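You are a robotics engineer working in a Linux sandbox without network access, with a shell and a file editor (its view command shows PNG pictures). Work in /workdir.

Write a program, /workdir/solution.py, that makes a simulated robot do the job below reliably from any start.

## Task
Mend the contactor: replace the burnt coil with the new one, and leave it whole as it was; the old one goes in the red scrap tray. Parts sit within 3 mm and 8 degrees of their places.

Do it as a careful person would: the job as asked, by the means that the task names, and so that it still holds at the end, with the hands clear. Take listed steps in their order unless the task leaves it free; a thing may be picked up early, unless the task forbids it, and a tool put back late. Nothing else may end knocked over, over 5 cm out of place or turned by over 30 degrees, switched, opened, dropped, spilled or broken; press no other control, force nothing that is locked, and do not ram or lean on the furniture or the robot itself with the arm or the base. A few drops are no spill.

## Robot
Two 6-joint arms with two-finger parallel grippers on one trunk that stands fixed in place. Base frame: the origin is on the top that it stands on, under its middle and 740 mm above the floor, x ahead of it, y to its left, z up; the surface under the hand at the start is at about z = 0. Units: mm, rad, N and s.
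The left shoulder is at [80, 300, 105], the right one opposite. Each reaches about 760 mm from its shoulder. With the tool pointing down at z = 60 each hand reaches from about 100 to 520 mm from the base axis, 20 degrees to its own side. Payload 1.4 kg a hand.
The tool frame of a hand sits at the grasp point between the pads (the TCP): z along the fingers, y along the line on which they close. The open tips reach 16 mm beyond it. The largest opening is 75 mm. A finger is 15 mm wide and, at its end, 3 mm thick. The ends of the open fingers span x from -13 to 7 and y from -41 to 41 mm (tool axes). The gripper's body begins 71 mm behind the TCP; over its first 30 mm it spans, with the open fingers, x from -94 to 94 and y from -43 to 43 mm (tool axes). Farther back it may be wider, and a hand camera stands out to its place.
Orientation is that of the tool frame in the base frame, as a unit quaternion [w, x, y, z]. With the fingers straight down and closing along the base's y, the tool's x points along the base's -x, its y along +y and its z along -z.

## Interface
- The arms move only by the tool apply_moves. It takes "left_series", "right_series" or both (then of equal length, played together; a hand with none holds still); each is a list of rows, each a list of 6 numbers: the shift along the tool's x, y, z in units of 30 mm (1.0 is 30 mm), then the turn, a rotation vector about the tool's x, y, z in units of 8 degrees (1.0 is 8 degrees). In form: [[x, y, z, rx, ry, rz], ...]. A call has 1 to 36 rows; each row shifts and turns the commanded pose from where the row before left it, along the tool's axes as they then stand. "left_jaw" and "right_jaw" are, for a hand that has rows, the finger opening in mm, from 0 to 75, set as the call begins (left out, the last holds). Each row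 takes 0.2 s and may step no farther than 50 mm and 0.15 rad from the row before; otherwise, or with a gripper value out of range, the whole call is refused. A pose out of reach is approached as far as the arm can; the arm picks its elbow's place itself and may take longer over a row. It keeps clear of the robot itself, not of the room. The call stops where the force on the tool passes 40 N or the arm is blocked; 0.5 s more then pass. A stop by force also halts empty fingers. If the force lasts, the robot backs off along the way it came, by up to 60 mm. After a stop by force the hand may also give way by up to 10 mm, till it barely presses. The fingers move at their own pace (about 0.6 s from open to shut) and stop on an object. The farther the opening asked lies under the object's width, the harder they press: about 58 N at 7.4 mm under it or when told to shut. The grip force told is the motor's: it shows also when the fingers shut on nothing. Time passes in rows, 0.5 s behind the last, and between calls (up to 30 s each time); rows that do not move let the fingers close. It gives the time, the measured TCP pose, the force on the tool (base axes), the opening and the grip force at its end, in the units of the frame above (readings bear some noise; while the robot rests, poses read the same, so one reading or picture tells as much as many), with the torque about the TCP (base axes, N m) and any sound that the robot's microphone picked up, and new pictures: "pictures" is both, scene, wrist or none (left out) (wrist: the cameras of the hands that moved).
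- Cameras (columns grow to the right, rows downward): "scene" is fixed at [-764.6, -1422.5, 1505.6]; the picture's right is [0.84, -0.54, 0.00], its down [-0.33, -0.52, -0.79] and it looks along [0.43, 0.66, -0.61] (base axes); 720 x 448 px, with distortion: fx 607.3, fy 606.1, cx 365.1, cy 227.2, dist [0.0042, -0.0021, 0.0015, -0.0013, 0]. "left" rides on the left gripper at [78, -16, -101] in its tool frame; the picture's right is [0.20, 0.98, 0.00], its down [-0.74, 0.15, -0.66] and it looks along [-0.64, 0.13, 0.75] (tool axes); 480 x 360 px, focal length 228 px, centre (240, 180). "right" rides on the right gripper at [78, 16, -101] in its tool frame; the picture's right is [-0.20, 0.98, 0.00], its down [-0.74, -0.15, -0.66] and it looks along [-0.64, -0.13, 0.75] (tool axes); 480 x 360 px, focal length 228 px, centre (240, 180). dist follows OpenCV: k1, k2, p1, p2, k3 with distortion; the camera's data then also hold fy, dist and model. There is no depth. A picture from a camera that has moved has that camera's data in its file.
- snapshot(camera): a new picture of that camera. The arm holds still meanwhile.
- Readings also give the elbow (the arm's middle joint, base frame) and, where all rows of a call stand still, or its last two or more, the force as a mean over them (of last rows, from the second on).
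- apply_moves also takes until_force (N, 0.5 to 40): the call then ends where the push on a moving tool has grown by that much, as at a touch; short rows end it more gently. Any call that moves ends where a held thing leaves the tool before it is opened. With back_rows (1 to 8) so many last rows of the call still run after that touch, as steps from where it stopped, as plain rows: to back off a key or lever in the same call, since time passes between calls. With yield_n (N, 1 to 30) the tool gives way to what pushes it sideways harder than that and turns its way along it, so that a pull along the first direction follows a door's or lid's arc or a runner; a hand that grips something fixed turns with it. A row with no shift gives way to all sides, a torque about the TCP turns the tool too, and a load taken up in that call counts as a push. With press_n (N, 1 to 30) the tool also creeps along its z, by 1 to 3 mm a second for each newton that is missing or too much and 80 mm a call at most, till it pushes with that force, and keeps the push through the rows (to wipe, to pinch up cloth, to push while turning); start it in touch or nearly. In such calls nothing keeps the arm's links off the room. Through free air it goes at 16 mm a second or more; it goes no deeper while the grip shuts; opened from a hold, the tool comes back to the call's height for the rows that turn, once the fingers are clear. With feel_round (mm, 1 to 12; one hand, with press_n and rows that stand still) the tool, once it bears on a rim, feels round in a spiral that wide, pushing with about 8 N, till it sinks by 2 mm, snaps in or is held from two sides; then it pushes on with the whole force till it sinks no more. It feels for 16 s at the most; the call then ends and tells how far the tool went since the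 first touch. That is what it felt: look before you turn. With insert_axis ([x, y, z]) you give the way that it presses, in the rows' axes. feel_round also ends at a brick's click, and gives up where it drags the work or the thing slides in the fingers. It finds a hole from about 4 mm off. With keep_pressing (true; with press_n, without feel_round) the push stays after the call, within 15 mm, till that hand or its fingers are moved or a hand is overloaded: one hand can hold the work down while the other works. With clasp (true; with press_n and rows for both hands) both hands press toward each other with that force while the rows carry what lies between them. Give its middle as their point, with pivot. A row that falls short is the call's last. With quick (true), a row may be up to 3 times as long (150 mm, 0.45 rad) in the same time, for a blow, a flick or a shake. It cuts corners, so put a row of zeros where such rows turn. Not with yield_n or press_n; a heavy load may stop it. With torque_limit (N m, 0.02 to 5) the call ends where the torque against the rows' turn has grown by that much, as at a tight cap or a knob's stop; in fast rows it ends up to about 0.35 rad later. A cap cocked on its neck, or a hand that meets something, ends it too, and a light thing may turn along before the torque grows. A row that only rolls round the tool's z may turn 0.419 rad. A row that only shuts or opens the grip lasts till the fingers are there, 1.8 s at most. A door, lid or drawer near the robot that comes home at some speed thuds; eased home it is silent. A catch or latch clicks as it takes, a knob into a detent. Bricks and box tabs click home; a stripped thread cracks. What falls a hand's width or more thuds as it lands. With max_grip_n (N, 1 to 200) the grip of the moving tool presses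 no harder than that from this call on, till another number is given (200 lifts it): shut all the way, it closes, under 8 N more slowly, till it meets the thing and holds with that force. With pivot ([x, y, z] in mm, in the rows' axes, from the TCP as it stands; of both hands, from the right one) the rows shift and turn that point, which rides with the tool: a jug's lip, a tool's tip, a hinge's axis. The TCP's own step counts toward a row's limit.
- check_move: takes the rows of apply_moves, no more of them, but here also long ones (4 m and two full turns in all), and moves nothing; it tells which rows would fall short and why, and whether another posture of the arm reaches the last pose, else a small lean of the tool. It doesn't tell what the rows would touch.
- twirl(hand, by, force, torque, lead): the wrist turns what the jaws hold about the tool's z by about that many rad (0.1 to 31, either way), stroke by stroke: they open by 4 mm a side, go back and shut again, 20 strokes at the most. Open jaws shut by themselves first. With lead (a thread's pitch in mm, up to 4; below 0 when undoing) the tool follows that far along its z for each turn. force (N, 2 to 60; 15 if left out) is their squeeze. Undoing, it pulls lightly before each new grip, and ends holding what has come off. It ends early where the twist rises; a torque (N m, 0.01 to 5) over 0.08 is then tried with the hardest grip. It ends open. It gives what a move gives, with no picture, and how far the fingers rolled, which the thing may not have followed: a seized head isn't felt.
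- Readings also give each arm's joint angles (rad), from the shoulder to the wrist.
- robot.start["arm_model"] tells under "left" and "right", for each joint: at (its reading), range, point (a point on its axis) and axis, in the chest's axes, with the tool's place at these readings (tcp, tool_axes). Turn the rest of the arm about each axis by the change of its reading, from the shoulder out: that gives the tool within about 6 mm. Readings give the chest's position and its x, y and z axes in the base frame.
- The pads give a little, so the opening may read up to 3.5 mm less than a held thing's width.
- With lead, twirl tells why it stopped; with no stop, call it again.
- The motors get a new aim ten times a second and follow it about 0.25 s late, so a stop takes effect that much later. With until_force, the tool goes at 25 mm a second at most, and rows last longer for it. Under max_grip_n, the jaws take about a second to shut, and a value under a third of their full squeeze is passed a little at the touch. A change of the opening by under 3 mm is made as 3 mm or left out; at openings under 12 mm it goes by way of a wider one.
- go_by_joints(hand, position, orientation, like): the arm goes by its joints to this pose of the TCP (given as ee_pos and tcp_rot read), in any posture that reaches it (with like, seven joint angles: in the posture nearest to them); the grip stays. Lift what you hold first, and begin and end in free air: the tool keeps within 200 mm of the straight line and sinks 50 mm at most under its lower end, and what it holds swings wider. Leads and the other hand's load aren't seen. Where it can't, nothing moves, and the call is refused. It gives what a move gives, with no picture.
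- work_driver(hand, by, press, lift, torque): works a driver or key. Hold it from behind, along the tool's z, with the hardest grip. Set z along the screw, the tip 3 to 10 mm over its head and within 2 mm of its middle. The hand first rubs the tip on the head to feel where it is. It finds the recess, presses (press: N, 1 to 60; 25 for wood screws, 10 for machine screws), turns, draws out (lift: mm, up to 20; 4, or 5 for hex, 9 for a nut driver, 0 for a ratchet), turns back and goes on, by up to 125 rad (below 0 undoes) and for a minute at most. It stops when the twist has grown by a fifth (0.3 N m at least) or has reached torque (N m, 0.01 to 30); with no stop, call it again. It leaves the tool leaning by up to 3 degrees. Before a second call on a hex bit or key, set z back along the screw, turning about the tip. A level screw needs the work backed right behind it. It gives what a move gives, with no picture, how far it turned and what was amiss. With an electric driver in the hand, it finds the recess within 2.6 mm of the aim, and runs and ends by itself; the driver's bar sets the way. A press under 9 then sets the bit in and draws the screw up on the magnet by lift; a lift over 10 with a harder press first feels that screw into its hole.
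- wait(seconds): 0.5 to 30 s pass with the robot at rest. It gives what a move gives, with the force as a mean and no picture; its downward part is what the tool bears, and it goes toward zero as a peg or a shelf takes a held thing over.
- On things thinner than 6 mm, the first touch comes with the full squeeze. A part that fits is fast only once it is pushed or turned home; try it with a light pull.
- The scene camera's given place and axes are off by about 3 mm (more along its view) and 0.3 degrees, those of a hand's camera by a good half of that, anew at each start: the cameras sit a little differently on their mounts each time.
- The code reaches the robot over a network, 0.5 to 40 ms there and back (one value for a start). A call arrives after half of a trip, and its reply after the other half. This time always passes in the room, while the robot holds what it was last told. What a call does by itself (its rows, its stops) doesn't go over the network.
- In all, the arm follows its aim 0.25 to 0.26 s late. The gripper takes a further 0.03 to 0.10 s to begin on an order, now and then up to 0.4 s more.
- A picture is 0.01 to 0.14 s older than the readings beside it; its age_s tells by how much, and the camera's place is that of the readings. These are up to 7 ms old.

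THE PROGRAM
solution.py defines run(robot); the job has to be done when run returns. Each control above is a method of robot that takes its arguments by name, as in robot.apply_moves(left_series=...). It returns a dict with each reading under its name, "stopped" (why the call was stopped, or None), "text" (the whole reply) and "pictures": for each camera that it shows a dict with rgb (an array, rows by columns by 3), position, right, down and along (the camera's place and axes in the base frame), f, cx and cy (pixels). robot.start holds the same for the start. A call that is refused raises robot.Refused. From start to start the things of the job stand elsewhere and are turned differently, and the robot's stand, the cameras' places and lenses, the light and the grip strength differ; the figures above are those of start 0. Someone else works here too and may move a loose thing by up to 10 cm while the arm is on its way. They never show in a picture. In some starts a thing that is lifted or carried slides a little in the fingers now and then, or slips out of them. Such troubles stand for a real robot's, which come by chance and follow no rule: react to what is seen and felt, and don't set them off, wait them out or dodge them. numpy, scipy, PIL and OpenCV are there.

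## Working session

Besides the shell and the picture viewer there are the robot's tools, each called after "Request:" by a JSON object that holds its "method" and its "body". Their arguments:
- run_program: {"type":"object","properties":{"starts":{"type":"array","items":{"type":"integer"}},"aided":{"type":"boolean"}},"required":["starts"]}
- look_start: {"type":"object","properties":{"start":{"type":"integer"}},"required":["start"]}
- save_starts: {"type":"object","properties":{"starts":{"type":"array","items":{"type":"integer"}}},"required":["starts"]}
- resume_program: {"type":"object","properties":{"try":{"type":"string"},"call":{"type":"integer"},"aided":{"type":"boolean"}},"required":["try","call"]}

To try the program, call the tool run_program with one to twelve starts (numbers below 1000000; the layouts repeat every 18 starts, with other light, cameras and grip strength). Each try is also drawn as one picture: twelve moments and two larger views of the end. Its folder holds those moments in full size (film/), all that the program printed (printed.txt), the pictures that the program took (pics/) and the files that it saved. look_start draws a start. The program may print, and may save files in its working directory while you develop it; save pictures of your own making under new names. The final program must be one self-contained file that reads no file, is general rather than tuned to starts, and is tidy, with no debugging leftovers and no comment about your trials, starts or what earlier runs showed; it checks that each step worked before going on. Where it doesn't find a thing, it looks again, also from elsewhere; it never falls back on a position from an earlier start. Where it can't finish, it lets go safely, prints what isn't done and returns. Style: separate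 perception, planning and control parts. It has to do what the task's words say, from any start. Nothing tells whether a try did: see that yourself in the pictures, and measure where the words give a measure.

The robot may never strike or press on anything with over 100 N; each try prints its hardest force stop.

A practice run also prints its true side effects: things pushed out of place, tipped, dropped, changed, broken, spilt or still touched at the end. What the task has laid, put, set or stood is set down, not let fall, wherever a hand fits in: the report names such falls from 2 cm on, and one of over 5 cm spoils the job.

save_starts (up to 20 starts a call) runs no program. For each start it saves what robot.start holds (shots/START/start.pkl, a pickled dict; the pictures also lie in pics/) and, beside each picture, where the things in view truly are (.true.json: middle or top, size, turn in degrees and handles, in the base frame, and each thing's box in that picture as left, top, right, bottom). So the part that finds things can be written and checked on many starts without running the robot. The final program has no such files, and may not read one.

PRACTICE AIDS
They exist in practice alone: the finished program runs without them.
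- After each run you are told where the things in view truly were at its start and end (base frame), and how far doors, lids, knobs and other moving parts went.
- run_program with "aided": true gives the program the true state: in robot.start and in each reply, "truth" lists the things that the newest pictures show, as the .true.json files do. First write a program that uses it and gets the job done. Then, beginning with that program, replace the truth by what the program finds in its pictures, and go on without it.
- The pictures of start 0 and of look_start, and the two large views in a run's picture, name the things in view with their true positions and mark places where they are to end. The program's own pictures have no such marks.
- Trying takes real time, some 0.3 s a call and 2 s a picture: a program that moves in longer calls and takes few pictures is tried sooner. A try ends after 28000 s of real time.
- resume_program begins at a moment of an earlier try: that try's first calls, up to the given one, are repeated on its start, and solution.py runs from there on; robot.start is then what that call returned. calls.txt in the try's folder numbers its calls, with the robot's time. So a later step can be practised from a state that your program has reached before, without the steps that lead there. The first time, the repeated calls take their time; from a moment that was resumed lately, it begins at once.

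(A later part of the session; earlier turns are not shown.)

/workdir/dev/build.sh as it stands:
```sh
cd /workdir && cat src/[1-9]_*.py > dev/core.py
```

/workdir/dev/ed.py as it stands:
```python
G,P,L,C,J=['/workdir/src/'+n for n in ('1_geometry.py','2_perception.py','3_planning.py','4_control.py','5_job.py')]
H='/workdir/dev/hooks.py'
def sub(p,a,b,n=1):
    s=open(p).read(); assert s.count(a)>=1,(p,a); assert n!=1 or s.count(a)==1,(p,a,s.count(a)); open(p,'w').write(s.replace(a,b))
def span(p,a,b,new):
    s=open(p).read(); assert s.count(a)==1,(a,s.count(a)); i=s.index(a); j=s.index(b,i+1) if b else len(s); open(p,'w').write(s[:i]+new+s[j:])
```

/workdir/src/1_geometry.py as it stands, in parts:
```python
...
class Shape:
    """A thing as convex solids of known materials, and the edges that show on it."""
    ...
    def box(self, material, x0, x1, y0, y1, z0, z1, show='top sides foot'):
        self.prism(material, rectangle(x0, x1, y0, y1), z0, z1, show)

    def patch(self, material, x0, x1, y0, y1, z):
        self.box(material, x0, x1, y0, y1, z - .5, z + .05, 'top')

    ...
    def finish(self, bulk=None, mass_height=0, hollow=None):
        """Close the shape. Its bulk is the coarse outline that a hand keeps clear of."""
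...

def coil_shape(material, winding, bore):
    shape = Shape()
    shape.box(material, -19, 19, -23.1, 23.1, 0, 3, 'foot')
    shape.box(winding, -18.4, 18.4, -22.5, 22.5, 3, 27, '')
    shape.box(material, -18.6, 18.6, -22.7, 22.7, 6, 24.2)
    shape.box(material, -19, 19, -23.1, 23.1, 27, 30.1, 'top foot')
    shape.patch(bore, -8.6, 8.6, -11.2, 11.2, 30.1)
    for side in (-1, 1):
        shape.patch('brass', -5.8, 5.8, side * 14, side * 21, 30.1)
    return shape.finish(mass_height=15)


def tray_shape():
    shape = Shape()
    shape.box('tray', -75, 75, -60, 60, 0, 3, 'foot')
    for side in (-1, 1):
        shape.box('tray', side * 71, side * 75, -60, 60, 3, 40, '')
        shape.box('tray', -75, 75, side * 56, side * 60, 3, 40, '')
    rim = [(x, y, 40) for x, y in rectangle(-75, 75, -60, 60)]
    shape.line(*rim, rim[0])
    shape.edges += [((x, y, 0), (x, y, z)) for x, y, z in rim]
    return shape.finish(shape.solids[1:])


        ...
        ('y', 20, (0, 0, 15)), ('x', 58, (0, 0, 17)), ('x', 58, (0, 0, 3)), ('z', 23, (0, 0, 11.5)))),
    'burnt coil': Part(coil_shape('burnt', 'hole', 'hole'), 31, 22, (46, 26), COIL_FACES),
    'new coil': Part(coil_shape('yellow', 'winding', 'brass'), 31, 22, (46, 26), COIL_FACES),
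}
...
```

View /tmp/v.png

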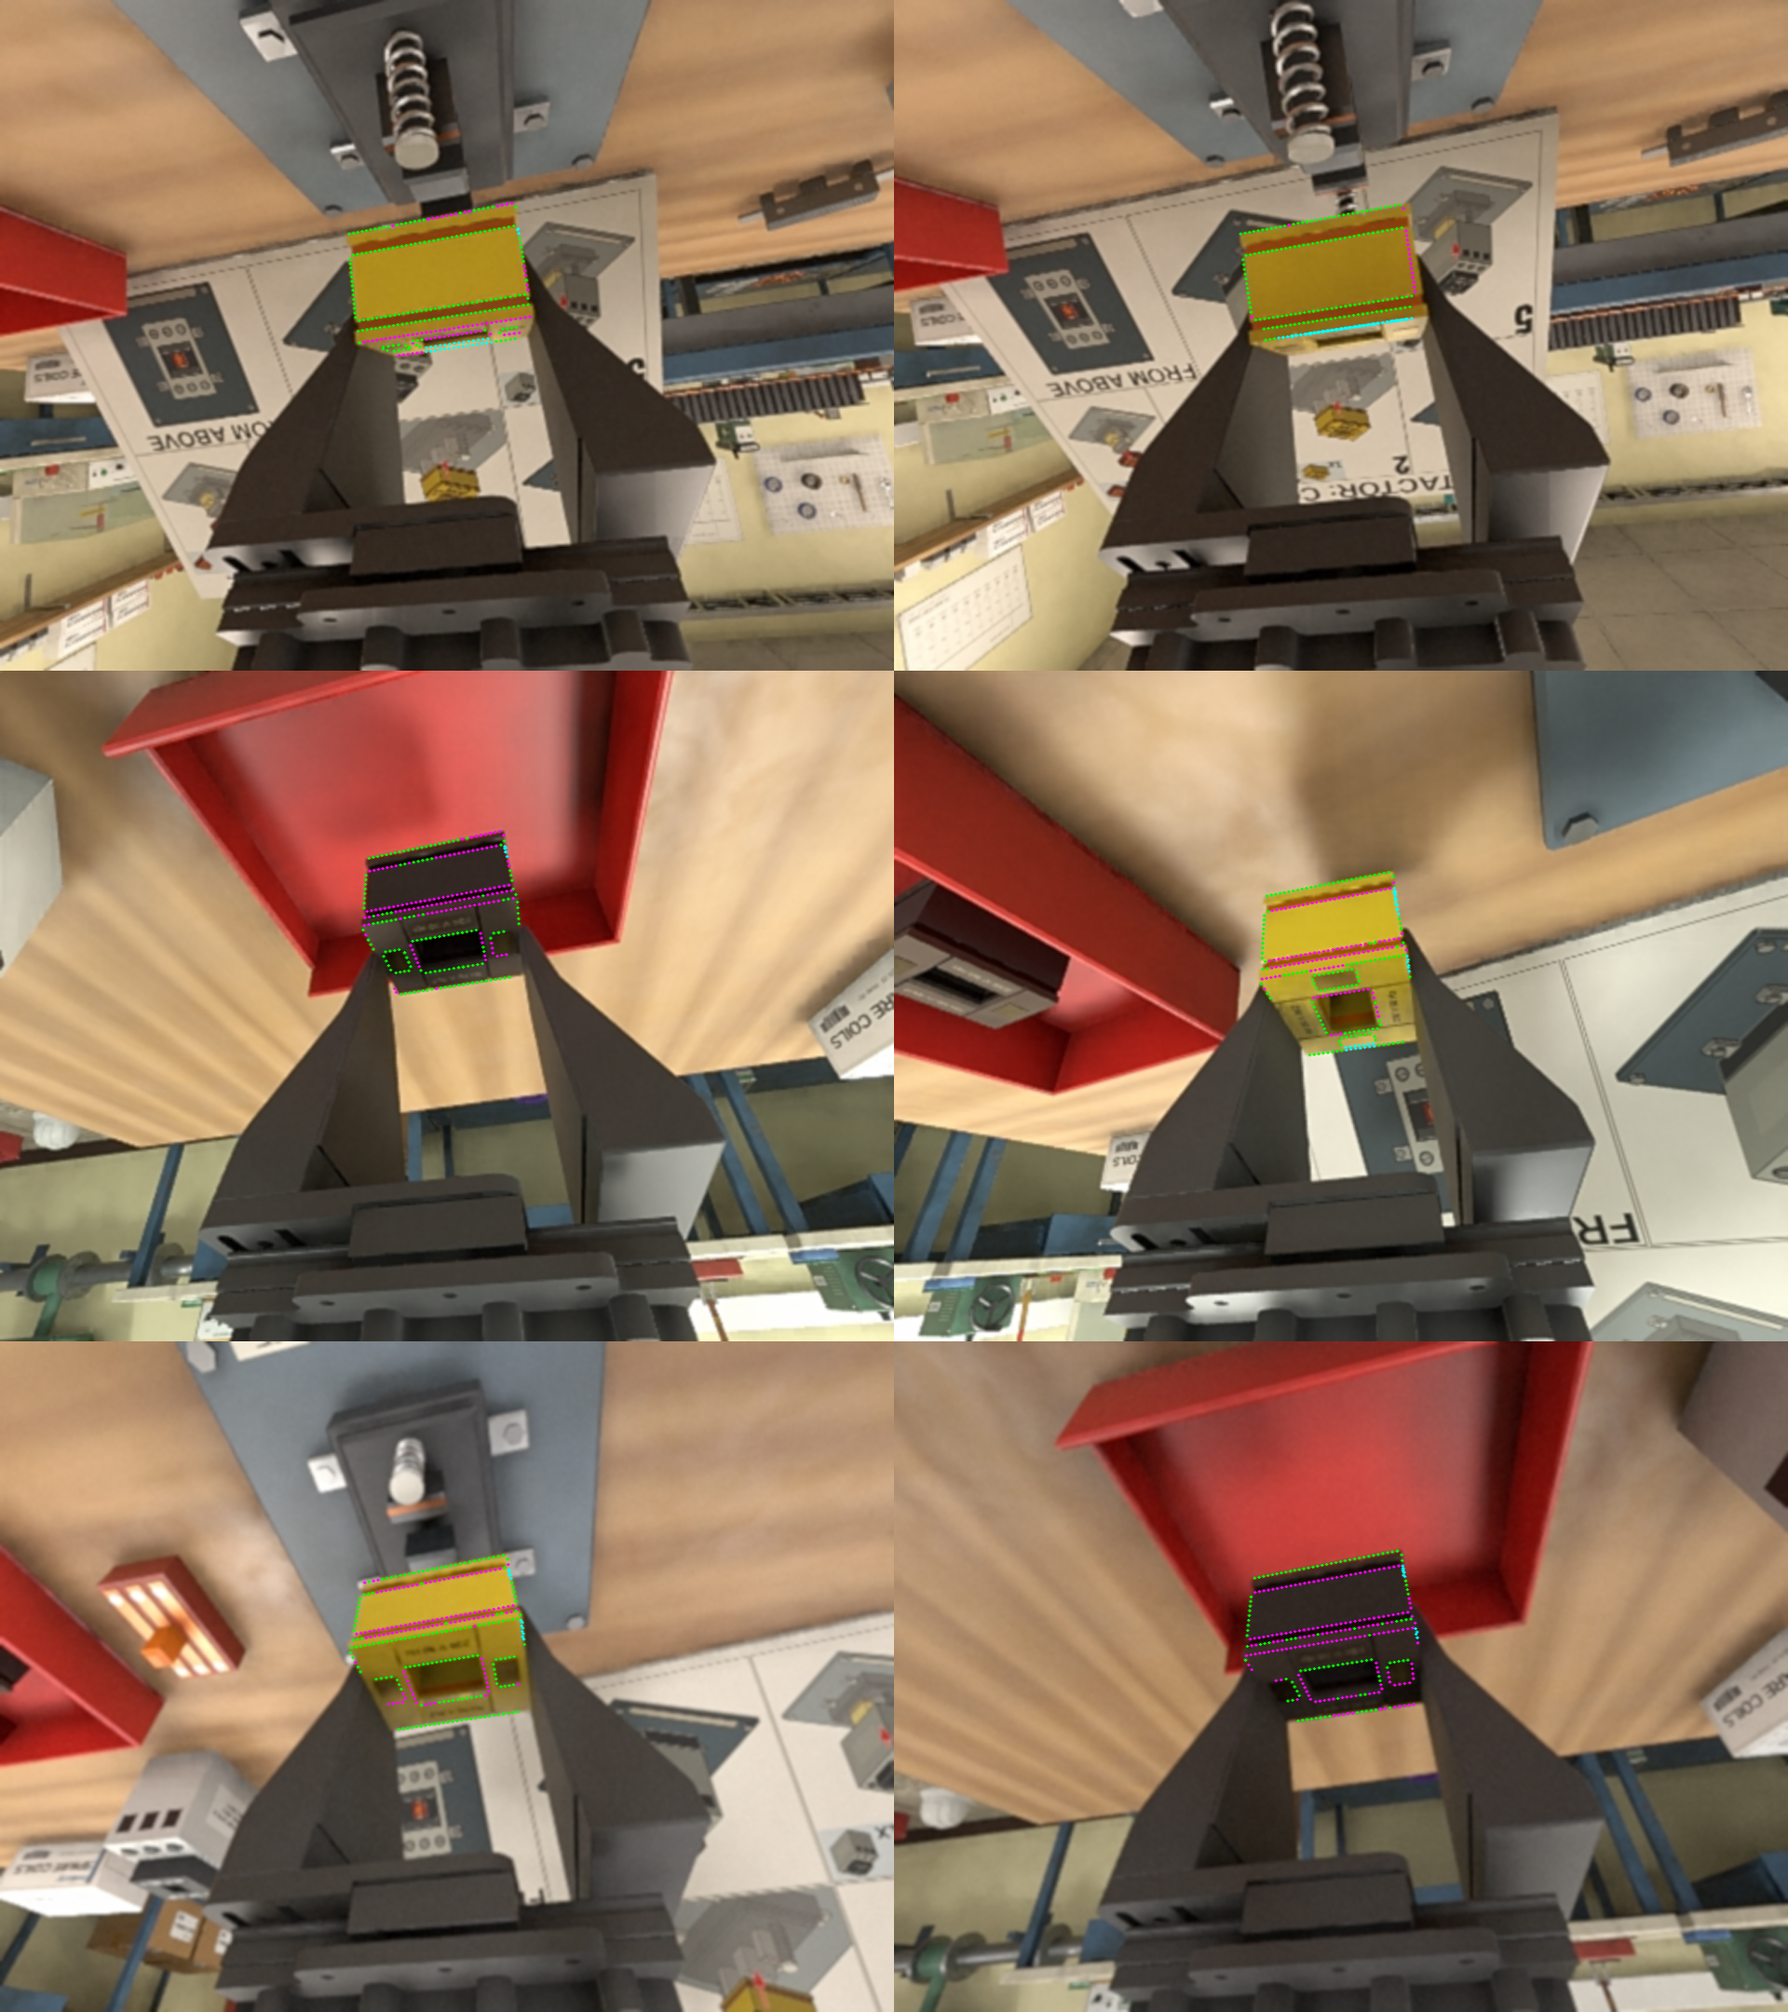

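```bash
cd /workdir/dev && cat > t3.py <<'EOF'
from ed import *
span(G,"def coil_shape(material, winding, bore):","def tray_shape",'''def coil_shape(burnt):
    """A bobbin with two pads. On the new one, the winding shows on both sides of the tape."""
    shape = Shape()
    if burnt:
        shape.box('burnt', -19, 19, -23.1, 23.1, 0, 30.1)
    else:
        shape.box('yellow', -19, 19, -23.1, 23.1, 0, 3, 'foot')
        shape.box('winding', -18.4, 18.4, -22.5, 22.5, 3, 27, '')
        shape.box('yellow', -18.6, 18.6, -22.7, 22.7, 6, 24.2)
        shape.box('yellow', -19, 19, -23.1, 23.1, 27, 30.1, 'top foot')
    shape.patch('hole' if burnt else 'brass', -8.6, 8.6, -11.2, 11.2, 30.1)
    for side in (-1, 1):
        shape.patch('brass', -5.8, 5.8, side * 14, side * 21, 30.1)
    return shape.finish(mass_height=15)


''')
sub(G,"coil_shape('burnt', 'hole', 'hole')","coil_shape(burnt=True)")
sub(G,"coil_shape('yellow', 'winding', 'brass')","coil_shape(burnt=False)")
EOF
python t3.py; sh build.sh; export OMP_NUM_THREADS=1 OPENBLAS_NUM_THREADS=1; (python startcheck.py $(seq 0 26) > /tmp/a.txt &  python startcheck.py $(seq 27 53) > /tmp/b.txt; wait); cat /tmp/a.txt /tmp/b.txt | sed -E 's/leaflet ([^|]*)/L \1/' | cut -c1-140
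```

```text
 0 | L 5.1 s1.3 q0.70 e13 | cover 5.1 s2.0 q0.67 e13 | ap tray 4.7 s2.0 q0.50 e10 | ew coil 2.0 s1.0 q0.73 e15 7s
 1 | L 5.7 s2.1 q0.67 e3 | cover 5.8 s1.9 q0.77 e10 | ap tray 6.8 s2.7 q0.82 e8 | ew coil 2.2 s0.9 q0.61 e10 6s
 2 | L 5.6 s2.0 q0.65 e5 | cover 6.1 s2.6 q0.66 e5 | ap tray 6.3 s2.0 q0.85 e12 | ew coil 3.7 s1.6 q0.55 e4 7s
 3 | L 6.5 s2.2 q0.84 e10 | cover 6.3 s2.3 q0.73 e6 | ap tray 6.8 s2.8 q0.87 e6 | ew coil 4.4 s1.9 q0.66 e5 8s
 4 | L 6.6 s2.5 q0.74 e2 | cover 6.4 s2.4 q0.74 e6 | ap tray 6.3 s1.6 q0.92 e5 | ew coil 3.5 s1.6 q0.47 e5 7s
 5 | L 6.9 s2.7 q0.82 e8 | cover 6.4 s2.5 q0.69 e4 | ap tray 5.9 s2.5 q0.65 e9 | ew coil 4.4 s1.9 q0.61 e4 6s
 6 | L 6.1 s2.4 q0.73 e10 | cover 6.6 s2.4 q0.78 e6 | ap tray 6.7 s2.5 q0.85 e7 | ew coil 2.7 s1.1 q0.56 e4 6s
 7 | L 5.9 s1.9 q0.74 e7 | cover 4.7 s1.4 q0.59 e1 | ap tray 5.9 s1.5 q0.86 e2 | ew coil 3.2 s1.2 q0.47 e1 6s
 8 | L 5.7 s1.9 q0.69 e8 | cover 6.0 s2.3 q0.67 e8 | ap tray 6.8 s3.1 q0.80 e8 | ew coil 4.0 s1.7 q0.53 e7 5s
 9 | L 6.8 s2.6 q0.79 e10 | cover 6.3 s2.3 q0.71 e7 | ap tray 3.7 s0.7 q0.60 e6 | ew coil 3.4 s1.7 q0.44 e1 6s
10 | L 6.1 s2.1 q0.76 e8 | cover 6.3 s2.2 q0.72 e5 | ap tray 5.4 s0.8 q0.92 e5 | ew coil 4.2 s1.7 q0.59 e6 6s
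11 | L 6.8 s2.5 q0.79 e4 | cover 6.4 s2.7 q0.71 e2 | ap tray 5.4 s2.1 q0.64 e12 | ew coil 4.3 s1.8 q0.60 e4 6s
12 | L 6.5 s2.7 q0.73 e8 | cover 6.4 s2.7 q0.78 e7 | ap tray 6.5 s2.7 q0.75 e3 | ew coil 4.0 s2.0 q0.52 e8 7s
13 | L 6.0 s2.4 q0.67 e15 | cover 6.3 s2.3 q0.72 e3 | ap tray 4.6 s1.0 q0.71 e20 | ew coil 5.2 s2.5 q0.64 e3 6s
14 | L 5.6 s3.0 q0.65 e20 | cover 5.5 s2.0 q0.63 e5 | ap tray 4.7 s1.5 q0.59 e11 | ew coil 4.1 s1.5 q0.58 e7 6s
15 | L 6.7 s2.5 q0.75 e9 | cover 6.6 s2.2 q0.92 e10 | ap tray 5.6 s1.6 q0.77 e2 | ew coil 4.1 s1.8 q0.57 e3 7s
16 | L 6.9 s2.7 q0.81 e9 | cover 6.4 s2.6 q0.71 e10 | ap tray 6.9 s2.8 q0.83 e6 | ew coil 4.0 s2.0 q0.53 e6 7s
17 | L 5.9 s2.6 q0.60 e2 | cover 5.5 s1.7 q0.69 e3 | ap tray 6.9 s2.9 q0.83 e7 | ew coil 4.7 s1.7 q0.67 e4 7s
18 | L 6.5 s2.8 q0.73 e14 | cover 6.6 s2.4 q0.77 e2 | ap tray 6.6 s2.6 q0.78 e6 | ew coil 4.4 s1.9 q0.68 e2 7s
19 | L 6.3 s2.5 q0.71 e4 | cover 6.1 s2.2 q0.69 e4 | ap tray 4.8 s0.6 q0.78 e10 | ew coil 4.1 s1.7 q0.58 e9 6s
20 | L 5.8 s2.2 q0.66 e5 | cover 6.3 s2.5 q0.72 e3 | ap tray 5.9 s1.5 q0.83 e16 | ew coil 3.7 s1.9 q0.59 e2 6s
21 | L 6.8 s2.5 q0.82 e8 | cover 6.4 s2.3 q0.73 e4 | ap tray 6.5 s2.1 q0.88 e1 | ew coil 3.8 s1.7 q0.51 e5 6s
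22 | L 7.1 s2.6 q0.82 e2 | cover 6.0 s2.4 q0.65 e5 | ap tray 5.7 s2.1 q0.73 e9 | ew coil 4.3 s1.7 q0.63 e7 6s
23 | L 6.8 s2.4 q0.82 e6 | cover 6.5 s2.5 q0.72 e7 | ap tray 6.3 s2.5 q0.71 e6 | ew coil 3.5 s1.8 q0.43 e4 7s
24 | L 5.8 s2.2 q0.76 e2 | cover 6.1 s2.3 q0.69 e3 | ap tray 6.7 s2.4 q0.87 e2 | ew coil 1.2 s0.4 q0.65 e7 7s
25 | L 7.3 s2.8 q0.87 e5 | cover 6.4 s2.3 q0.77 e3 | ap tray 7.0 s2.8 q0.88 e3 | ew coil 3.8 s1.9 q0.53 e4 7s
26 | L 6.2 s2.8 q0.65 e6 | cover 6.2 s2.3 q0.76 e4 | ap tray 4.1 s0.3 q0.69 e9 | ew coil 3.7 s1.8 q0.60 e3 6s
27 | L 6.0 s1.8 q0.78 e8 | cover 6.3 s2.1 q0.78 e5 | ap tray 6.7 s2.5 q0.85 e5 | ew coil 0.0 s0.0 q0.00 e12255 BAD 8s
28 | L 6.4 s2.8 q0.75 e9 | cover 5.7 s2.2 q0.66 e6 | ap tray 5.2 s0.5 q0.94 e6 | ew coil 2.4 s1.2 q0.38 e4 6s
29 | L 5.6 s2.5 q0.57 e5 | cover 6.1 s3.0 q0.69 e2 | ap tray 5.5 s1.9 q0.70 e13 | ew coil 3.3 s1.7 q0.50 e3 7s
30 | L 6.6 s2.3 q0.77 e6 | cover 6.4 s2.5 q0.78 e6 | ap tray 6.5 s2.9 q0.75 e3 | ew coil 4.1 s1.8 q0.55 e2 8s
31 | L 6.7 s2.4 q0.80 e3 | cover 5.9 s2.3 q0.65 e8 | ap tray 4.5 s0.4 q0.83 e18 | ew coil 4.5 s2.1 q0.62 e4 7s
32 | L 6.0 s1.8 q0.80 e4 | cover 6.2 s2.3 q0.72 e5 | ap tray 4.7 s2.4 q0.44 e13 | ew coil 3.4 s1.8 q0.40 e7 6s
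33 | L 6.8 s2.4 q0.79 e6 | cover 6.3 s2.5 q0.78 e8 | ap tray 5.0 s1.5 q0.68 e23 | ew coil 3.5 s1.8 q0.55 e4 6s
34 | L 6.2 s2.8 q0.69 e8 | cover 6.3 s2.4 q0.71 e4 | ap tray 7.0 s2.4 q0.86 e3 | ew coil 3.7 s1.8 q0.46 e2 6s
35 | L 5.9 s2.6 q0.60 e8 | cover 6.4 s2.3 q0.73 e8 | ap tray 7.0 s3.5 q0.83 e4 | ew coil 4.4 s1.7 q0.62 e5 6s
36 | L 6.6 s2.5 q0.75 e15 | cover 6.2 s2.4 q0.70 e9 | ap tray 6.8 s2.3 q0.90 e3 | ew coil 4.1 s1.9 q0.57 e7 6s
37 | L 4.6 s1.2 q0.64 e13 | cover 5.5 s1.6 q0.74 e13 | ap tray 5.7 s2.0 q0.70 e10 | ew coil 3.1 s1.5 q0.47 e11 6s
38 | L 6.0 s2.2 q0.71 e10 | cover 6.6 s2.8 q0.74 e9 | ap tray 5.5 s2.5 q0.58 e4 | ew coil 4.0 s1.8 q0.58 e11 7s
39 | L 4.7 s1.2 q0.71 e7 | cover 5.4 s1.9 q0.72 e10 | ap tray 6.3 s2.0 q0.85 e3 | ew coil 3.2 s1.7 q0.54 e23 6s
40 | L 6.9 s2.5 q0.79 e4 | cover 6.3 s2.3 q0.72 e10 | ap tray 6.3 s2.1 q0.84 e6 | ew coil 4.4 s1.7 q0.67 e9 6s
41 | L 6.7 s2.4 q0.81 e7 | cover 6.0 s2.5 q0.65 e2 | ap tray 6.1 s2.6 q0.69 e8 | ew coil 3.6 s1.9 q0.51 e4 6s
42 | L 6.5 s2.6 q0.87 e1 | cover 6.6 s2.3 q0.78 e5 | ap tray 6.7 s2.4 q0.87 e6 | ew coil 3.1 s1.5 q0.44 e5 6s
43 | L 5.7 s2.3 q0.63 e13 | cover 6.1 s2.3 q0.73 e9 | ap tray 6.9 s2.6 q0.87 e2 | ew coil 3.2 s1.8 q0.40 e8 6s
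44 | L 5.2 s1.9 q0.61 e5 | cover 4.5 s1.2 q0.62 e2 | ap tray 6.7 s3.4 q0.78 e6 | ew coil 3.0 s1.2 q0.47 e5 6s
45 | L 6.3 s2.3 q0.74 e10 | cover 6.0 s2.2 q0.69 e2 | ap tray 5.2 s1.2 q0.80 e4 | ew coil 4.0 s1.7 q0.57 e3 6s
46 | L 2.9 s1.2 q0.32 e326 BAD | cover 3.9 s2.1 q0.40 e287 BAD 3s
47 | L 6.7 s2.4 q0.78 e4 | cover 6.4 s2.7 q0.76 e6 | ap tray 5.5 s2.0 q0.68 e13 | ew coil 4.1 s1.7 q0.57 e7 6s
48 | L 6.6 s2.4 q0.76 e7 | cover 6.1 s2.3 q0.68 e6 | ap tray 6.6 s2.6 q0.77 e5 | ew coil 4.1 s1.7 q0.54 e7 6s
49 | L 6.4 s2.2 q0.78 e7 | cover 6.1 s2.3 q0.70 e6 | ap tray 5.7 s1.4 q0.87 e19 | ew coil 4.8 s2.2 q0.59 e4 6s
50 | L 6.3 s2.7 q0.85 e20 | cover 6.2 s2.3 q0.69 e5 | ap tray 6.1 s2.5 q0.67 e10 | ew coil 4.8 s1.8 q0.67 e4 6s
51 | L 6.5 s2.5 q0.72 e7 | cover 6.5 s2.6 q0.73 e6 | ap tray 6.0 s1.8 q0.82 e21 | ew coil 4.5 s1.9 q0.63 e5 7s
52 | L 6.8 s2.6 q0.81 e10 | cover 6.3 s2.6 q0.73 e9 | ap tray 6.9 s2.7 q0.83 e4 | ew coil 3.9 s2.0 q0.53 e7 7s
53 | L 6.0 s3.0 q0.70 e5 | cover 2.5 s1.2 q0.24 e441 BAD 4s
```

```bash
cd /workdir && ls && ls dev && wc -l src/*.py && cat src/1_geometry.py
```

```text
dev
pics
runs
shots
solution.py
src
start0
__pycache__
ar
build.sh
core.py
cover_test.py
crop.py
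dims.txt
ed.py
exp1.py
exp_feel.py
exp_mast.py
exp_self.py
exp_slip.py
fallcheck.py
gather.py
grid.py
heldcheck.py
hooks.py
kin.py
lg
lib.py
mont.py
old
ov.py
probe_old.py
raw.py
seatstats.py
shim.py
show.py
solution_shim.py
startcheck.py
state.py
t.py
t2.py
t3.py
tru.py
vis.py
vw.py
   477 src/1_geometry.py
   723 src/2_perception.py
   432 src/3_planning.py
   228 src/4_control.py
   408 src/5_job.py
  2268 total
"""Mend the contactor: swap its burnt coil for the new one and scrap the burnt one.

Things are found by matching their models to pictures, and the same pictures
correct the arms' readings. The file has five parts: geometry and models,
perception, planning, control, and the job. Units are mm, rad and N; a pose is
a 4 x 4 matrix, in the base frame unless another is named.
"""
from collections import namedtuple
from contextlib import suppress
from functools import cached_property, lru_cache
from itertools import product

import cv2
import numpy as np
from scipy.spatial import ConvexHull, cKDTree
from scipy.spatial.transform import Rotation


class Trouble(Exception):
    """A step did not work out."""


# =============================================================================
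# Geometry and models
# =============================================================================

def rot(vector):
    """Rotation matrices of rotation vectors."""
    return Rotation.from_rotvec(vector).as_matrix()


def rotvec(matrix):
    """Rotation vectors of rotation matrices."""
    return Rotation.from_matrix(matrix).as_rotvec()


def pose(rotation, position):
    """Poses from rotation matrices and positions."""
    out = np.zeros(np.shape(rotation)[:-2] + (4, 4))
    out[..., :3, :3], out[..., :3, 3], out[..., 3, 3] = rotation, position, 1
    return out


def pose_from_axes(axes, position):
    """The pose whose x, y and z lie nearest to three rounded axes."""
    u, _, v = np.linalg.svd(np.transpose(axes))
    return pose(u @ v, position)


def upright(x=0, y=0, z=0, yaw=0):
    """The poses of things that stand upright."""
    *position, yaw = np.broadcast_arrays(x, y, z, yaw)
    turns = rot(np.outer(yaw, (0, 0, 1))).reshape(yaw.shape + (3, 3))
    return pose(turns, np.stack(position, -1))


def raised(frame, height):
    return upright(z=height) @ frame


def levelled(frame):
    """The nearest pose that stands upright on the bench."""
    return upright(*frame[:2, 3], 0, heading(frame))


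def backed(tool, distance):
    """A tool pose drawn back in the plane of its fingers, as straight up as that allows."""
    way = (0, 0, 1) - tool[2, 1] * tool[:3, 1]
    return upright(*distance * way / np.linalg.norm(way)) @ tool


def pointing_down(position, yaw=0, tilt=0):
    """A tool pose with the fingers down, their tips tilted forward along the heading yaw."""
    return pose(rot([0, 0, yaw]) @ rot([0, np.pi - tilt, 0]), position)


def inv(frame):
    return np.linalg.inv(frame)


def apply(frame, points):
    """Points given in a frame, in the frame that its pose is given in."""
    return points @ np.swapaxes(frame[..., :3, :3], -1, -2) + (
        frame[:3, 3] if frame.ndim == 2 else frame[..., None, :3, 3])


def twisted(frame, twist, centre):
    """A pose turned about a centre by twist[:3] and shifted by twist[3:]."""
    turn = rot(twist[:3])
    return pose(turn, centre - turn @ centre + twist[3:]) @ frame


def twist_between(first, second, centre):
    """The twist about a centre that takes the first pose to the second."""
    change = second @ inv(first)
    return np.r_[rotvec(change[:3, :3]), apply(change, centre) - centre]


def wrap(angle):
    return (angle + np.pi) % (2 * np.pi) - np.pi


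def heading(frame):
    return np.arctan2(frame[1, 0], frame[0, 0])


def slant(frame):
    """The angle between a pose's z and straight up."""
    return np.arccos(np.clip(frame[..., 2, 2], -1, 1))


def rectangle(x0, x1, y0, y1):
    return [(x0, y0), (x1, y0), (x1, y1), (x0, y1)]


def polygon(x, y, radius, sides):
    angles = np.arange(sides) * 2 * np.pi / sides
    return np.c_[x + radius * np.cos(angles), y + radius * np.sin(angles)]


def cuboid(x0, x1, y0, y1, z0, z1):
    return np.array(list(product((x0, x1), (y0, y1), (z0, z1))), float)


def lattice(low, high, spacing):
    """Points that fill a box, no farther apart than the spacing."""
    lines = [np.linspace(a, b, int(np.ceil((b - a) / spacing)) + 1) for a, b in zip(low, high)]
    return np.array(list(product(*lines)))


def hull_planes(solids):
    """The outward face planes of convex solids, padded to one length."""
    faces = [np.unique(ConvexHull(solid).equations.round(5), axis=0) for solid in solids]
    most = max(map(len, faces))
    return np.array([np.resize(face, (most, 4)) for face in faces], np.float32)


# Typical colour, and the spread of its brightness and of its hue (on a log scale).
MATERIALS = {
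    'bench': ((194, 149, 108), .4, .08),
    'plate': ((113, 118, 120), .3, .045),
    'paper': ((200, 189, 172), .3, .04),
    'black': ((58, 55, 53), .5, .05),
    'steel': ((140, 135, 130), .75, .09),
    'grey': ((165, 158, 147), .3, .04),
    'red': ((128, 48, 35), .35, .15),
    'tray': ((153, 38, 30), .45, .22),
    'copper': ((191, 101, 53), .5, .27),
    'yellow': ((178, 142, 35), .4, .21),
    'winding': ((135, 65, 25), .4, .2),
    'burnt': ((45, 35, 29), .5, .085),
    'hole': ((19, 15, 13), .6, .085),
    'brass': ((103, 81, 26), .7, .38),
}
# How the strong colours look where they catch the light.
SHEEN = {'red': (180, 92, 78), 'tray': (206, 84, 78), 'copper': (255, 230, 205),
         'yellow': (232, 200, 92)}
BENCH = 0
GLOSSY = ('steel', 'copper', 'brass')


class Shape:
    """A thing as convex solids of known materials, and the edges that show on it."""

    def __init__(self):
        self.solids, self.materials, self.edges = [], [], []

    def solid(self, material, corners):
        self.solids.append(np.array(corners, float))
        self.materials.append(list(MATERIALS).index(material))

    def line(self, *points):
        self.edges += zip(points, points[1:])

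    def prism(self, material, outline, z0, z1, show='top sides foot'):
        low, high = ([(x, y, z) for x, y in outline] for z in (z0, z1))
        self.solid(material, low + high)
        if 'top' in show:
            self.line(*high, high[0])
        if 'foot' in show:
            self.line(*low, low[0])
        if 'sides' in show:
            self.edges += zip(low, high)

    def box(self, material, x0, x1, y0, y1, z0, z1, show='top sides foot'):
        self.prism(material, rectangle(x0, x1, y0, y1), z0, z1, show)

    def patch(self, material, x0, x1, y0, y1, z):
        self.box(material, x0, x1, y0, y1, z - .5, z + .05, 'top')

    def rod(self, start, end, radius):
        along = np.subtract(end, start) / np.linalg.norm(np.subtract(end, start))
        ring = polygon(0, 0, radius, 8) @ np.linalg.svd(along[None])[2][1:]
        self.solid('black', np.r_[ring + start, ring + end])

    def include(self, other, height, with_edges):
        """Add another shape that sits at some height in this one."""
        self.solids += [solid + (0, 0, height) for solid in other.solids]
        self.materials += list(other.materials)
        if with_edges:
            self.edges += list(other.edges + (0, 0, height))

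    def finish(self, bulk=None, mass_height=0, hollow=None):
        """Close the shape. Its bulk is the coarse outline that a hand keeps clear of."""
        self.edges = np.array(self.edges, float).reshape(-1, 2, 3)
        self.materials = np.array(self.materials)
        self.planes = hull_planes(self.solids)
        self.corners = np.vstack(self.solids)
        self.low, self.high = self.corners.min(0), self.corners.max(0)
        self.centre, self.size = (self.low + self.high) / 2, (self.high - self.low).max()
        self.bulk = hull_planes(bulk or [cuboid(*np.c_[self.low, self.high].ravel())])
        self.mass_centre, self.hollow = np.array([0, 0, mass_height]), hollow
        return self

    @cached_property
    def skin(self):
        """Points all over a shape that is made of boxes."""
        points = []
        for solid in self.solids:
            low, high = solid.min(0), solid.max(0)
            filling = lattice(low, high, 3 + self.size / 16)
            points += list(filling[((filling == low) | (filling == high)).any(1)])
        points = np.unique(np.round(points, 1), axis=0)
        if self.hollow is not None:
            planes = hull_planes([self.hollow])[0]
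            points = points[(points @ planes[:, :3].T + planes[:, 3]).max(1) > 0]
        return points

    def levels(self, frame):
        """The heights of its lowest and its highest point at a pose."""
        heights = apply(frame, self.corners)[:, 2]
        return heights.min(), heights.max()

    def resting(self, turn):
        """The pose, turned so, in which it touches the bench with its middle over the origin."""
        frame = pose(turn, -turn @ self.centre)
        return raised(frame, -self.levels(frame)[0])

    def tipping(self, stance, axis):
        """How far it can be leaned from a stance about an axis, and still drop back, but not far."""
        angles = np.arange(0, 1.6, .03)
        ups = (rot(np.outer(angles, axis)) @ stance[:3, :3])[:, 2]
        heights = ((self.mass_centre - self.corners) @ ups.T).max(0)
        return angles[np.argmax((np.diff(heights, append=0) < 0) | (heights > heights[0] + 16))]

    @cached_property
    def stances(self):
        """The poses about the origin in which it rests firmly on the bench, upright first."""
        downs = np.unique((50 * hull_planes([self.corners])[0, :, :3]).round(), axis=0)
        turns = [Rotation.align_vectors((0, 0, -1), down)[0].as_matrix()
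                 for down in sorted(downs, key=lambda down: down[2])]
        return [stance for stance in map(self.resting, turns) if min(
            self.tipping(stance, way * axis) for way in (-1, 1) for axis in np.eye(3)[:2]) > .05]


# Each model has its origin under its middle. The contactor's parts are long in x.

def cover_shape():
    shape = Shape()
    shape.box('grey', -50, 50, -29, 29, 0, 72.3)
    shape.box('black', -22, 22, -22.4, 22.4, 72.3, 88.1)
    for x, (y0, y1) in product((-50.05, 50.05), ((-24, -12), (-6, 6), (12, 24))):
        shape.box('black', .98 * x, x, y0, y1, 50, 64.2, '')
        shape.line((x, y0, 50), (x, y1, 50), (x, y1, 64.2), (x, y0, 64.2), (x, y0, 50))
    hollow = np.r_[cuboid(-46, 46, -26, 26, -1, 0), cuboid(-20, 20, -20, 20, 0, 80)]
    return shape.finish(mass_height=49, hollow=hollow)


def carrier_shape():
    shape = Shape()
    shape.box('red', -34, 34, -18, 18, 0, 18.6)
    shape.box('copper', -5, 5, -5, 5, 18.6, 38.5, 'top sides')
    for y in (-12, 0, 12):
        shape.box('copper', -31.2, 31.2, y - 3.6, y + 3.6, 18.6, 19.8, 'top')
    return shape.finish(mass_height=11)


def armature_shape():
    shape = Shape()
    shape.box('steel', -29.2, 29.2, -10, 10, 9.3, 23, 'top sides')
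    shape.box('steel', -7, 7, -10, 10, 0, 9.3, 'sides foot')
    for side in (-1, 1):
        shape.box('steel', side * 29.2, side * 44, -7.1, 7.1, 9.3, 11, 'top')
        shape.box('steel', side * 20.7, side * 29.2, -10, 10, 0, 9.3, 'sides foot')
        for y in (-10, 10):
            shape.line((side * 7, y, 9.3), (side * 20.7, y, 9.3))
    return shape.finish(mass_height=13)


def coil_shape(burnt):
    """A bobbin with two pads. On the new one, the winding shows on both sides of the tape."""
    shape = Shape()
    if burnt:
        shape.box('burnt', -19, 19, -23.1, 23.1, 0, 30.1)
    else:
        shape.box('yellow', -19, 19, -23.1, 23.1, 0, 3, 'foot')
        shape.box('winding', -18.4, 18.4, -22.5, 22.5, 3, 27, '')
        shape.box('yellow', -18.6, 18.6, -22.7, 22.7, 6, 24.2)
        shape.box('yellow', -19, 19, -23.1, 23.1, 27, 30.1, 'top foot')
    shape.patch('hole' if burnt else 'brass', -8.6, 8.6, -11.2, 11.2, 30.1)
    for side in (-1, 1):
        shape.patch('brass', -5.8, 5.8, side * 14, side * 21, 30.1)
    return shape.finish(mass_height=15)


def tray_shape():
    shape = Shape()
    shape.box('tray', -75, 75, -60, 60, 0, 3, 'foot')
    for side in (-1, 1):
        shape.box('tray', side * 71, side * 75, -60, 60, 3, 40, '')
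        shape.box('tray', -75, 75, side * 56, side * 60, 3, 40, '')
    rim = [(x, y, 40) for x, y in rectangle(-75, 75, -60, 60)]
    shape.line(*rim, rim[0])
    shape.edges += [((x, y, 0), (x, y, z)) for x, y, z in rim]
    return shape.finish(shape.solids[1:])


def leaflet_shape():
    """A leaning card on a flat foot, with the boldest of its illustrations."""
    shape = Shape()
    for material, relief, outline in (
            ('paper', 0, rectangle(-210, 210, 5, 267)),
            ('black', .5, rectangle(-171, -80, 16, 106)),
            ('black', .5, ((197, 175), (157, 202), (106, 184), (145, 158))),
            ('black', .5, ((95, 46), (59, 64), (-8, 74), (-44, 60), (18, 19))),
            ('yellow', .5, rectangle(29, 73, 166, 195))):
        face = [(z * .566 - 100 - relief, y, z) for y, z in outline]
        shape.solid(material, face + [(x + 3, y, z) for x, y, z in face])
        shape.line(*face, face[0])
    shape.box('paper', -90, 96, -210, 210, 0, 3, 'top')
    return shape.finish([np.vstack(shape.solids)])


# seat: height of its foot in the contactor; grip: height of the usual grasp point over its foot;
# gates: heights over the seat at which it is lined up on its way in; faces: pairs of flat faces
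# to close on, the usual pair first, each as (the axis across them, their distance, their middle).
Part = namedtuple('Part', 'shape seat grip gates faces')
COIL_FACES = (('y', 46, (0, 0, 15)), ('x', 38, (0, 0, 15)), ('z', 30, (0, 0, 15)))
PARTS = {
    'cover': Part(cover_shape(), 26, 54, (98, 47, 19), (
        ('y', 58, (0, 0, 45)), ('y', 58, (-25, 0, 36)), ('y', 58, (25, 0, 36)), ('x', 44, (0, 0, 80)))),
    'contact carrier': Part(carrier_shape(), 71, 20.5, (26, 12), (
        ('y', 36, (0, 0, 9)), ('x', 68, (0, 0, 9)), ('x', 10, (0, 0, 30)), ('y', 10, (0, 0, 30)),
        ('z', 20, (-21, 0, 10)), ('z', 20, (21, 0, 10)))),
    'armature': Part(armature_shape(), 55.5, 24, (26, 10), (
        ('y', 20, (0, 0, 15)), ('x', 58, (0, 0, 17)), ('x', 58, (0, 0, 3)), ('z', 23, (0, 0, 11.5)))),
    'burnt coil': Part(coil_shape(burnt=True), 31, 22, (46, 26), COIL_FACES),
    'new coil': Part(coil_shape(burnt=False), 31, 22, (46, 26), COIL_FACES),
}
SHAPES = {'scrap tray': tray_shape(), 'leaflet': leaflet_shape(),
          **{name: part.shape for name, part in PARTS.items()}}
TRAY_FLOOR = 3
MENDED = ('new coil', 'armature', 'contact carrier', 'cover')


@lru_cache
def contactor_shape(seated):
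    """The base on its plate with the named parts in it. Only fixed edges count."""
    shape = Shape()
    shape.box('plate', -83.9, 83.9, -74, 74, 0, 8.5, 'top foot')
    shape.patch('paper', -82.3, -72.3, -56, 56, 8.6)
    shape.box('black', -49.8, 49.8, -29, 29, 8.5, 25.1)
    shape.box('black', -47, 47, -26, 26, 25.1, 30, '')
    shape.box('steel', -5.6, 5.6, -8.6, 8.6, 31, 52.5, 'top')
    for i in (-1, 1):
        shape.box('steel', i * 21.1, i * 29.2, -10, 10, 31, 51.5, 'top sides')
        shape.prism('steel', polygon(i * 38, 0, 5.5, 8), 31, 64.4, 'top')
        for j in (-1, 1):
            shape.prism('steel', polygon(i * 76.1, j * 66.3, 5, 8), 8.5, 11.2, 'top')
            shape.box('steel', i * 23.2, i * 37, j * 29, j * 44.6, 8.5, 12.3, '')
            shape.line(*[(i * x, j * y, 12.3)
                         for x, y in ((23.2, 31), (23.2, 44.6), (37, 44.6), (37, 31))])
    for name in seated:
        shape.include(PARTS[name].shape, PARTS[name].seat, name == 'cover')
    top = max(solid[:, 2].max() for solid in shape.solids)
    return shape.finish([cuboid(-84, 84, -74, 74, 0, 12), cuboid(-50, 50, -29, 29, 0, top)])


# Sections of a finger, from the tip back: z, x of its far side, y of its inner and outer side.
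FINGER = ((16, -2, 0, 2), (-13, -28, 0, 7), (-50, -58, 2, 24), (-72, -58, 2, 27))


@lru_cache
def gripper_shape(opening):
    """The gripper in the tool frame."""
    shape = Shape()
    for side in (-1, 1):
        sections = [[(x, side * (opening / 2 + y), z) for x in (far, 7) for y in (inner, outer)]
                    for z, far, inner, outer in FINGER]
        for first, second in zip(sections, sections[1:]):
            shape.solid('black', first + second)
    shape.box('black', -90, 8, -46, 46, -101, -64, '')
    return shape.finish(shape.solids)


def rods_shape(rods, boxes=()):
    """A piece of the robot: round rods, each given by its ends and its radius, and boxes."""
    shape = Shape()
    for rod in rods:
        shape.rod(*rod)
    for box in boxes:
        shape.box('black', *box, '')
    return shape.finish(shape.solids)


MAST = rods_shape([((0, 0, 0), (0, 0, 50), 47), ((0, 0, 50), (0, 0, 90), 36),
                   ((0, 0, 85), (-165, 0, 541), 21), ((-165, 0, 541), (-165, 0, 660), 23),
                   ((-121, -68, 661), (-121, 68, 661), 36)])
FEET = rods_shape([((60, y, 0), (60, y, 130), 55) for y in (-300, 300)],
                  [(24, 96, y - 100, y + 100, 0, 35) for y in (-300, 300)])

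# A shape at a pose, and by how much it may reach beyond its model.
Body = namedtuple('Body', 'shape pose slack', defaults=(np.eye(4), 1.))

HANDS = {'left': 1, 'right': -1}
JOINTS = [0, 1, 3, 4, 5, 6]


class Kinematics:
    """One arm's joints and tool pose. Every method also takes arrays of postures or poses."""

    def __init__(self, start, side):
        model, chest = start['arm_model'][side], np.array(start['chest position'])
        self.home, self.limits, points, axes = (
            np.array(model[key], float)[JOINTS] for key in ('at', 'range', 'point', 'axis'))
        self.points = points + chest
        self.axes = axes / np.linalg.norm(axes, axis=1, keepdims=True)
        self.home_tool = pose_from_axes(model['tool_axes'], model['tcp'] + chest)
        self.foot = self.points[0] * (1, 1, 0)

    def chain(self, joints):
        """The tool pose, and a point and the direction of each joint's axis."""
        turn = rot((self.axes * (joints - self.home)[..., None]).reshape(-1, 3))
        turn = turn.reshape(np.shape(joints) + (3, 3))
        links = pose(turn, self.points - (turn @ self.points[..., None])[..., 0])
        for i in range(1, 6):
            links[..., i, :, :] = links[..., i - 1, :, :] @ links[..., i, :, :]
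        points = (links[..., :3, :3] @ self.points[..., None])[..., 0] + links[..., :3, 3]
        axes = (links[..., :3, :3] @ self.axes[..., None])[..., 0]
        return links[..., 5, :, :] @ self.home_tool, points, axes

    def tool(self, joints):
        return self.chain(joints)[0]

    def solve(self, target):
        """The joints for a tool pose, and their room to the limits (negative: out of reach)."""
        targets = target.reshape(-1, 4, 4)
        joints = np.tile(self.home, (len(targets), 1))
        joints[:, 0] = self.axes[0, 2] * np.arctan2(*(targets[:, :3, 3] - self.foot)[:, 1::-1].T)
        todo = np.arange(len(targets))
        for _ in range(25):
            tool, points, axes = self.chain(joints[todo])
            turn = rotvec(targets[todo, :3, :3] @ tool[:, :3, :3].transpose(0, 2, 1))
            error = np.c_[targets[todo, :3, 3] - tool[:, :3, 3], 200 * turn]
            effect = np.concatenate([np.cross(axes, tool[:, None, :3, 3] - points), 200 * axes], 2)
            step = np.linalg.solve(effect @ effect.transpose(0, 2, 1) + 25 * np.eye(6),
                                   effect @ error[..., None])[..., 0]
            joints[todo] += step / np.maximum(1, 2 * np.abs(step).max(1, keepdims=True))
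            todo = todo[np.linalg.norm(error, axis=1) > .1]
            if not len(todo):
                break
        joints = wrap(joints)
        room = self.room(joints)
        room[todo] = -1
        return joints.reshape(target.shape[:-2] + (6,)), room.reshape(target.shape[:-2])

    def room(self, joints):
        return np.minimum(joints - self.limits[:, 0], self.limits[:, 1] - joints).min(-1)

    def links(self, joints):
        """The arm from its foot to the gripper, as one shape."""
        tool, (_, shoulder, elbow, wrist, _, _), _ = self.chain(joints)
        return rods_shape([(self.foot, shoulder + (0, 0, 30), 45),
                           (shoulder, elbow + .15 * (elbow - shoulder), 43),
                           (elbow + .15 * (elbow - wrist), wrist + .12 * (wrist - elbow), 46),
                           (wrist, apply(tool, np.array([-44, 0, -90])), 45),
                           (*apply(tool, np.array([[0, 0, -115], [98, 0, -105]])), 24)])
```

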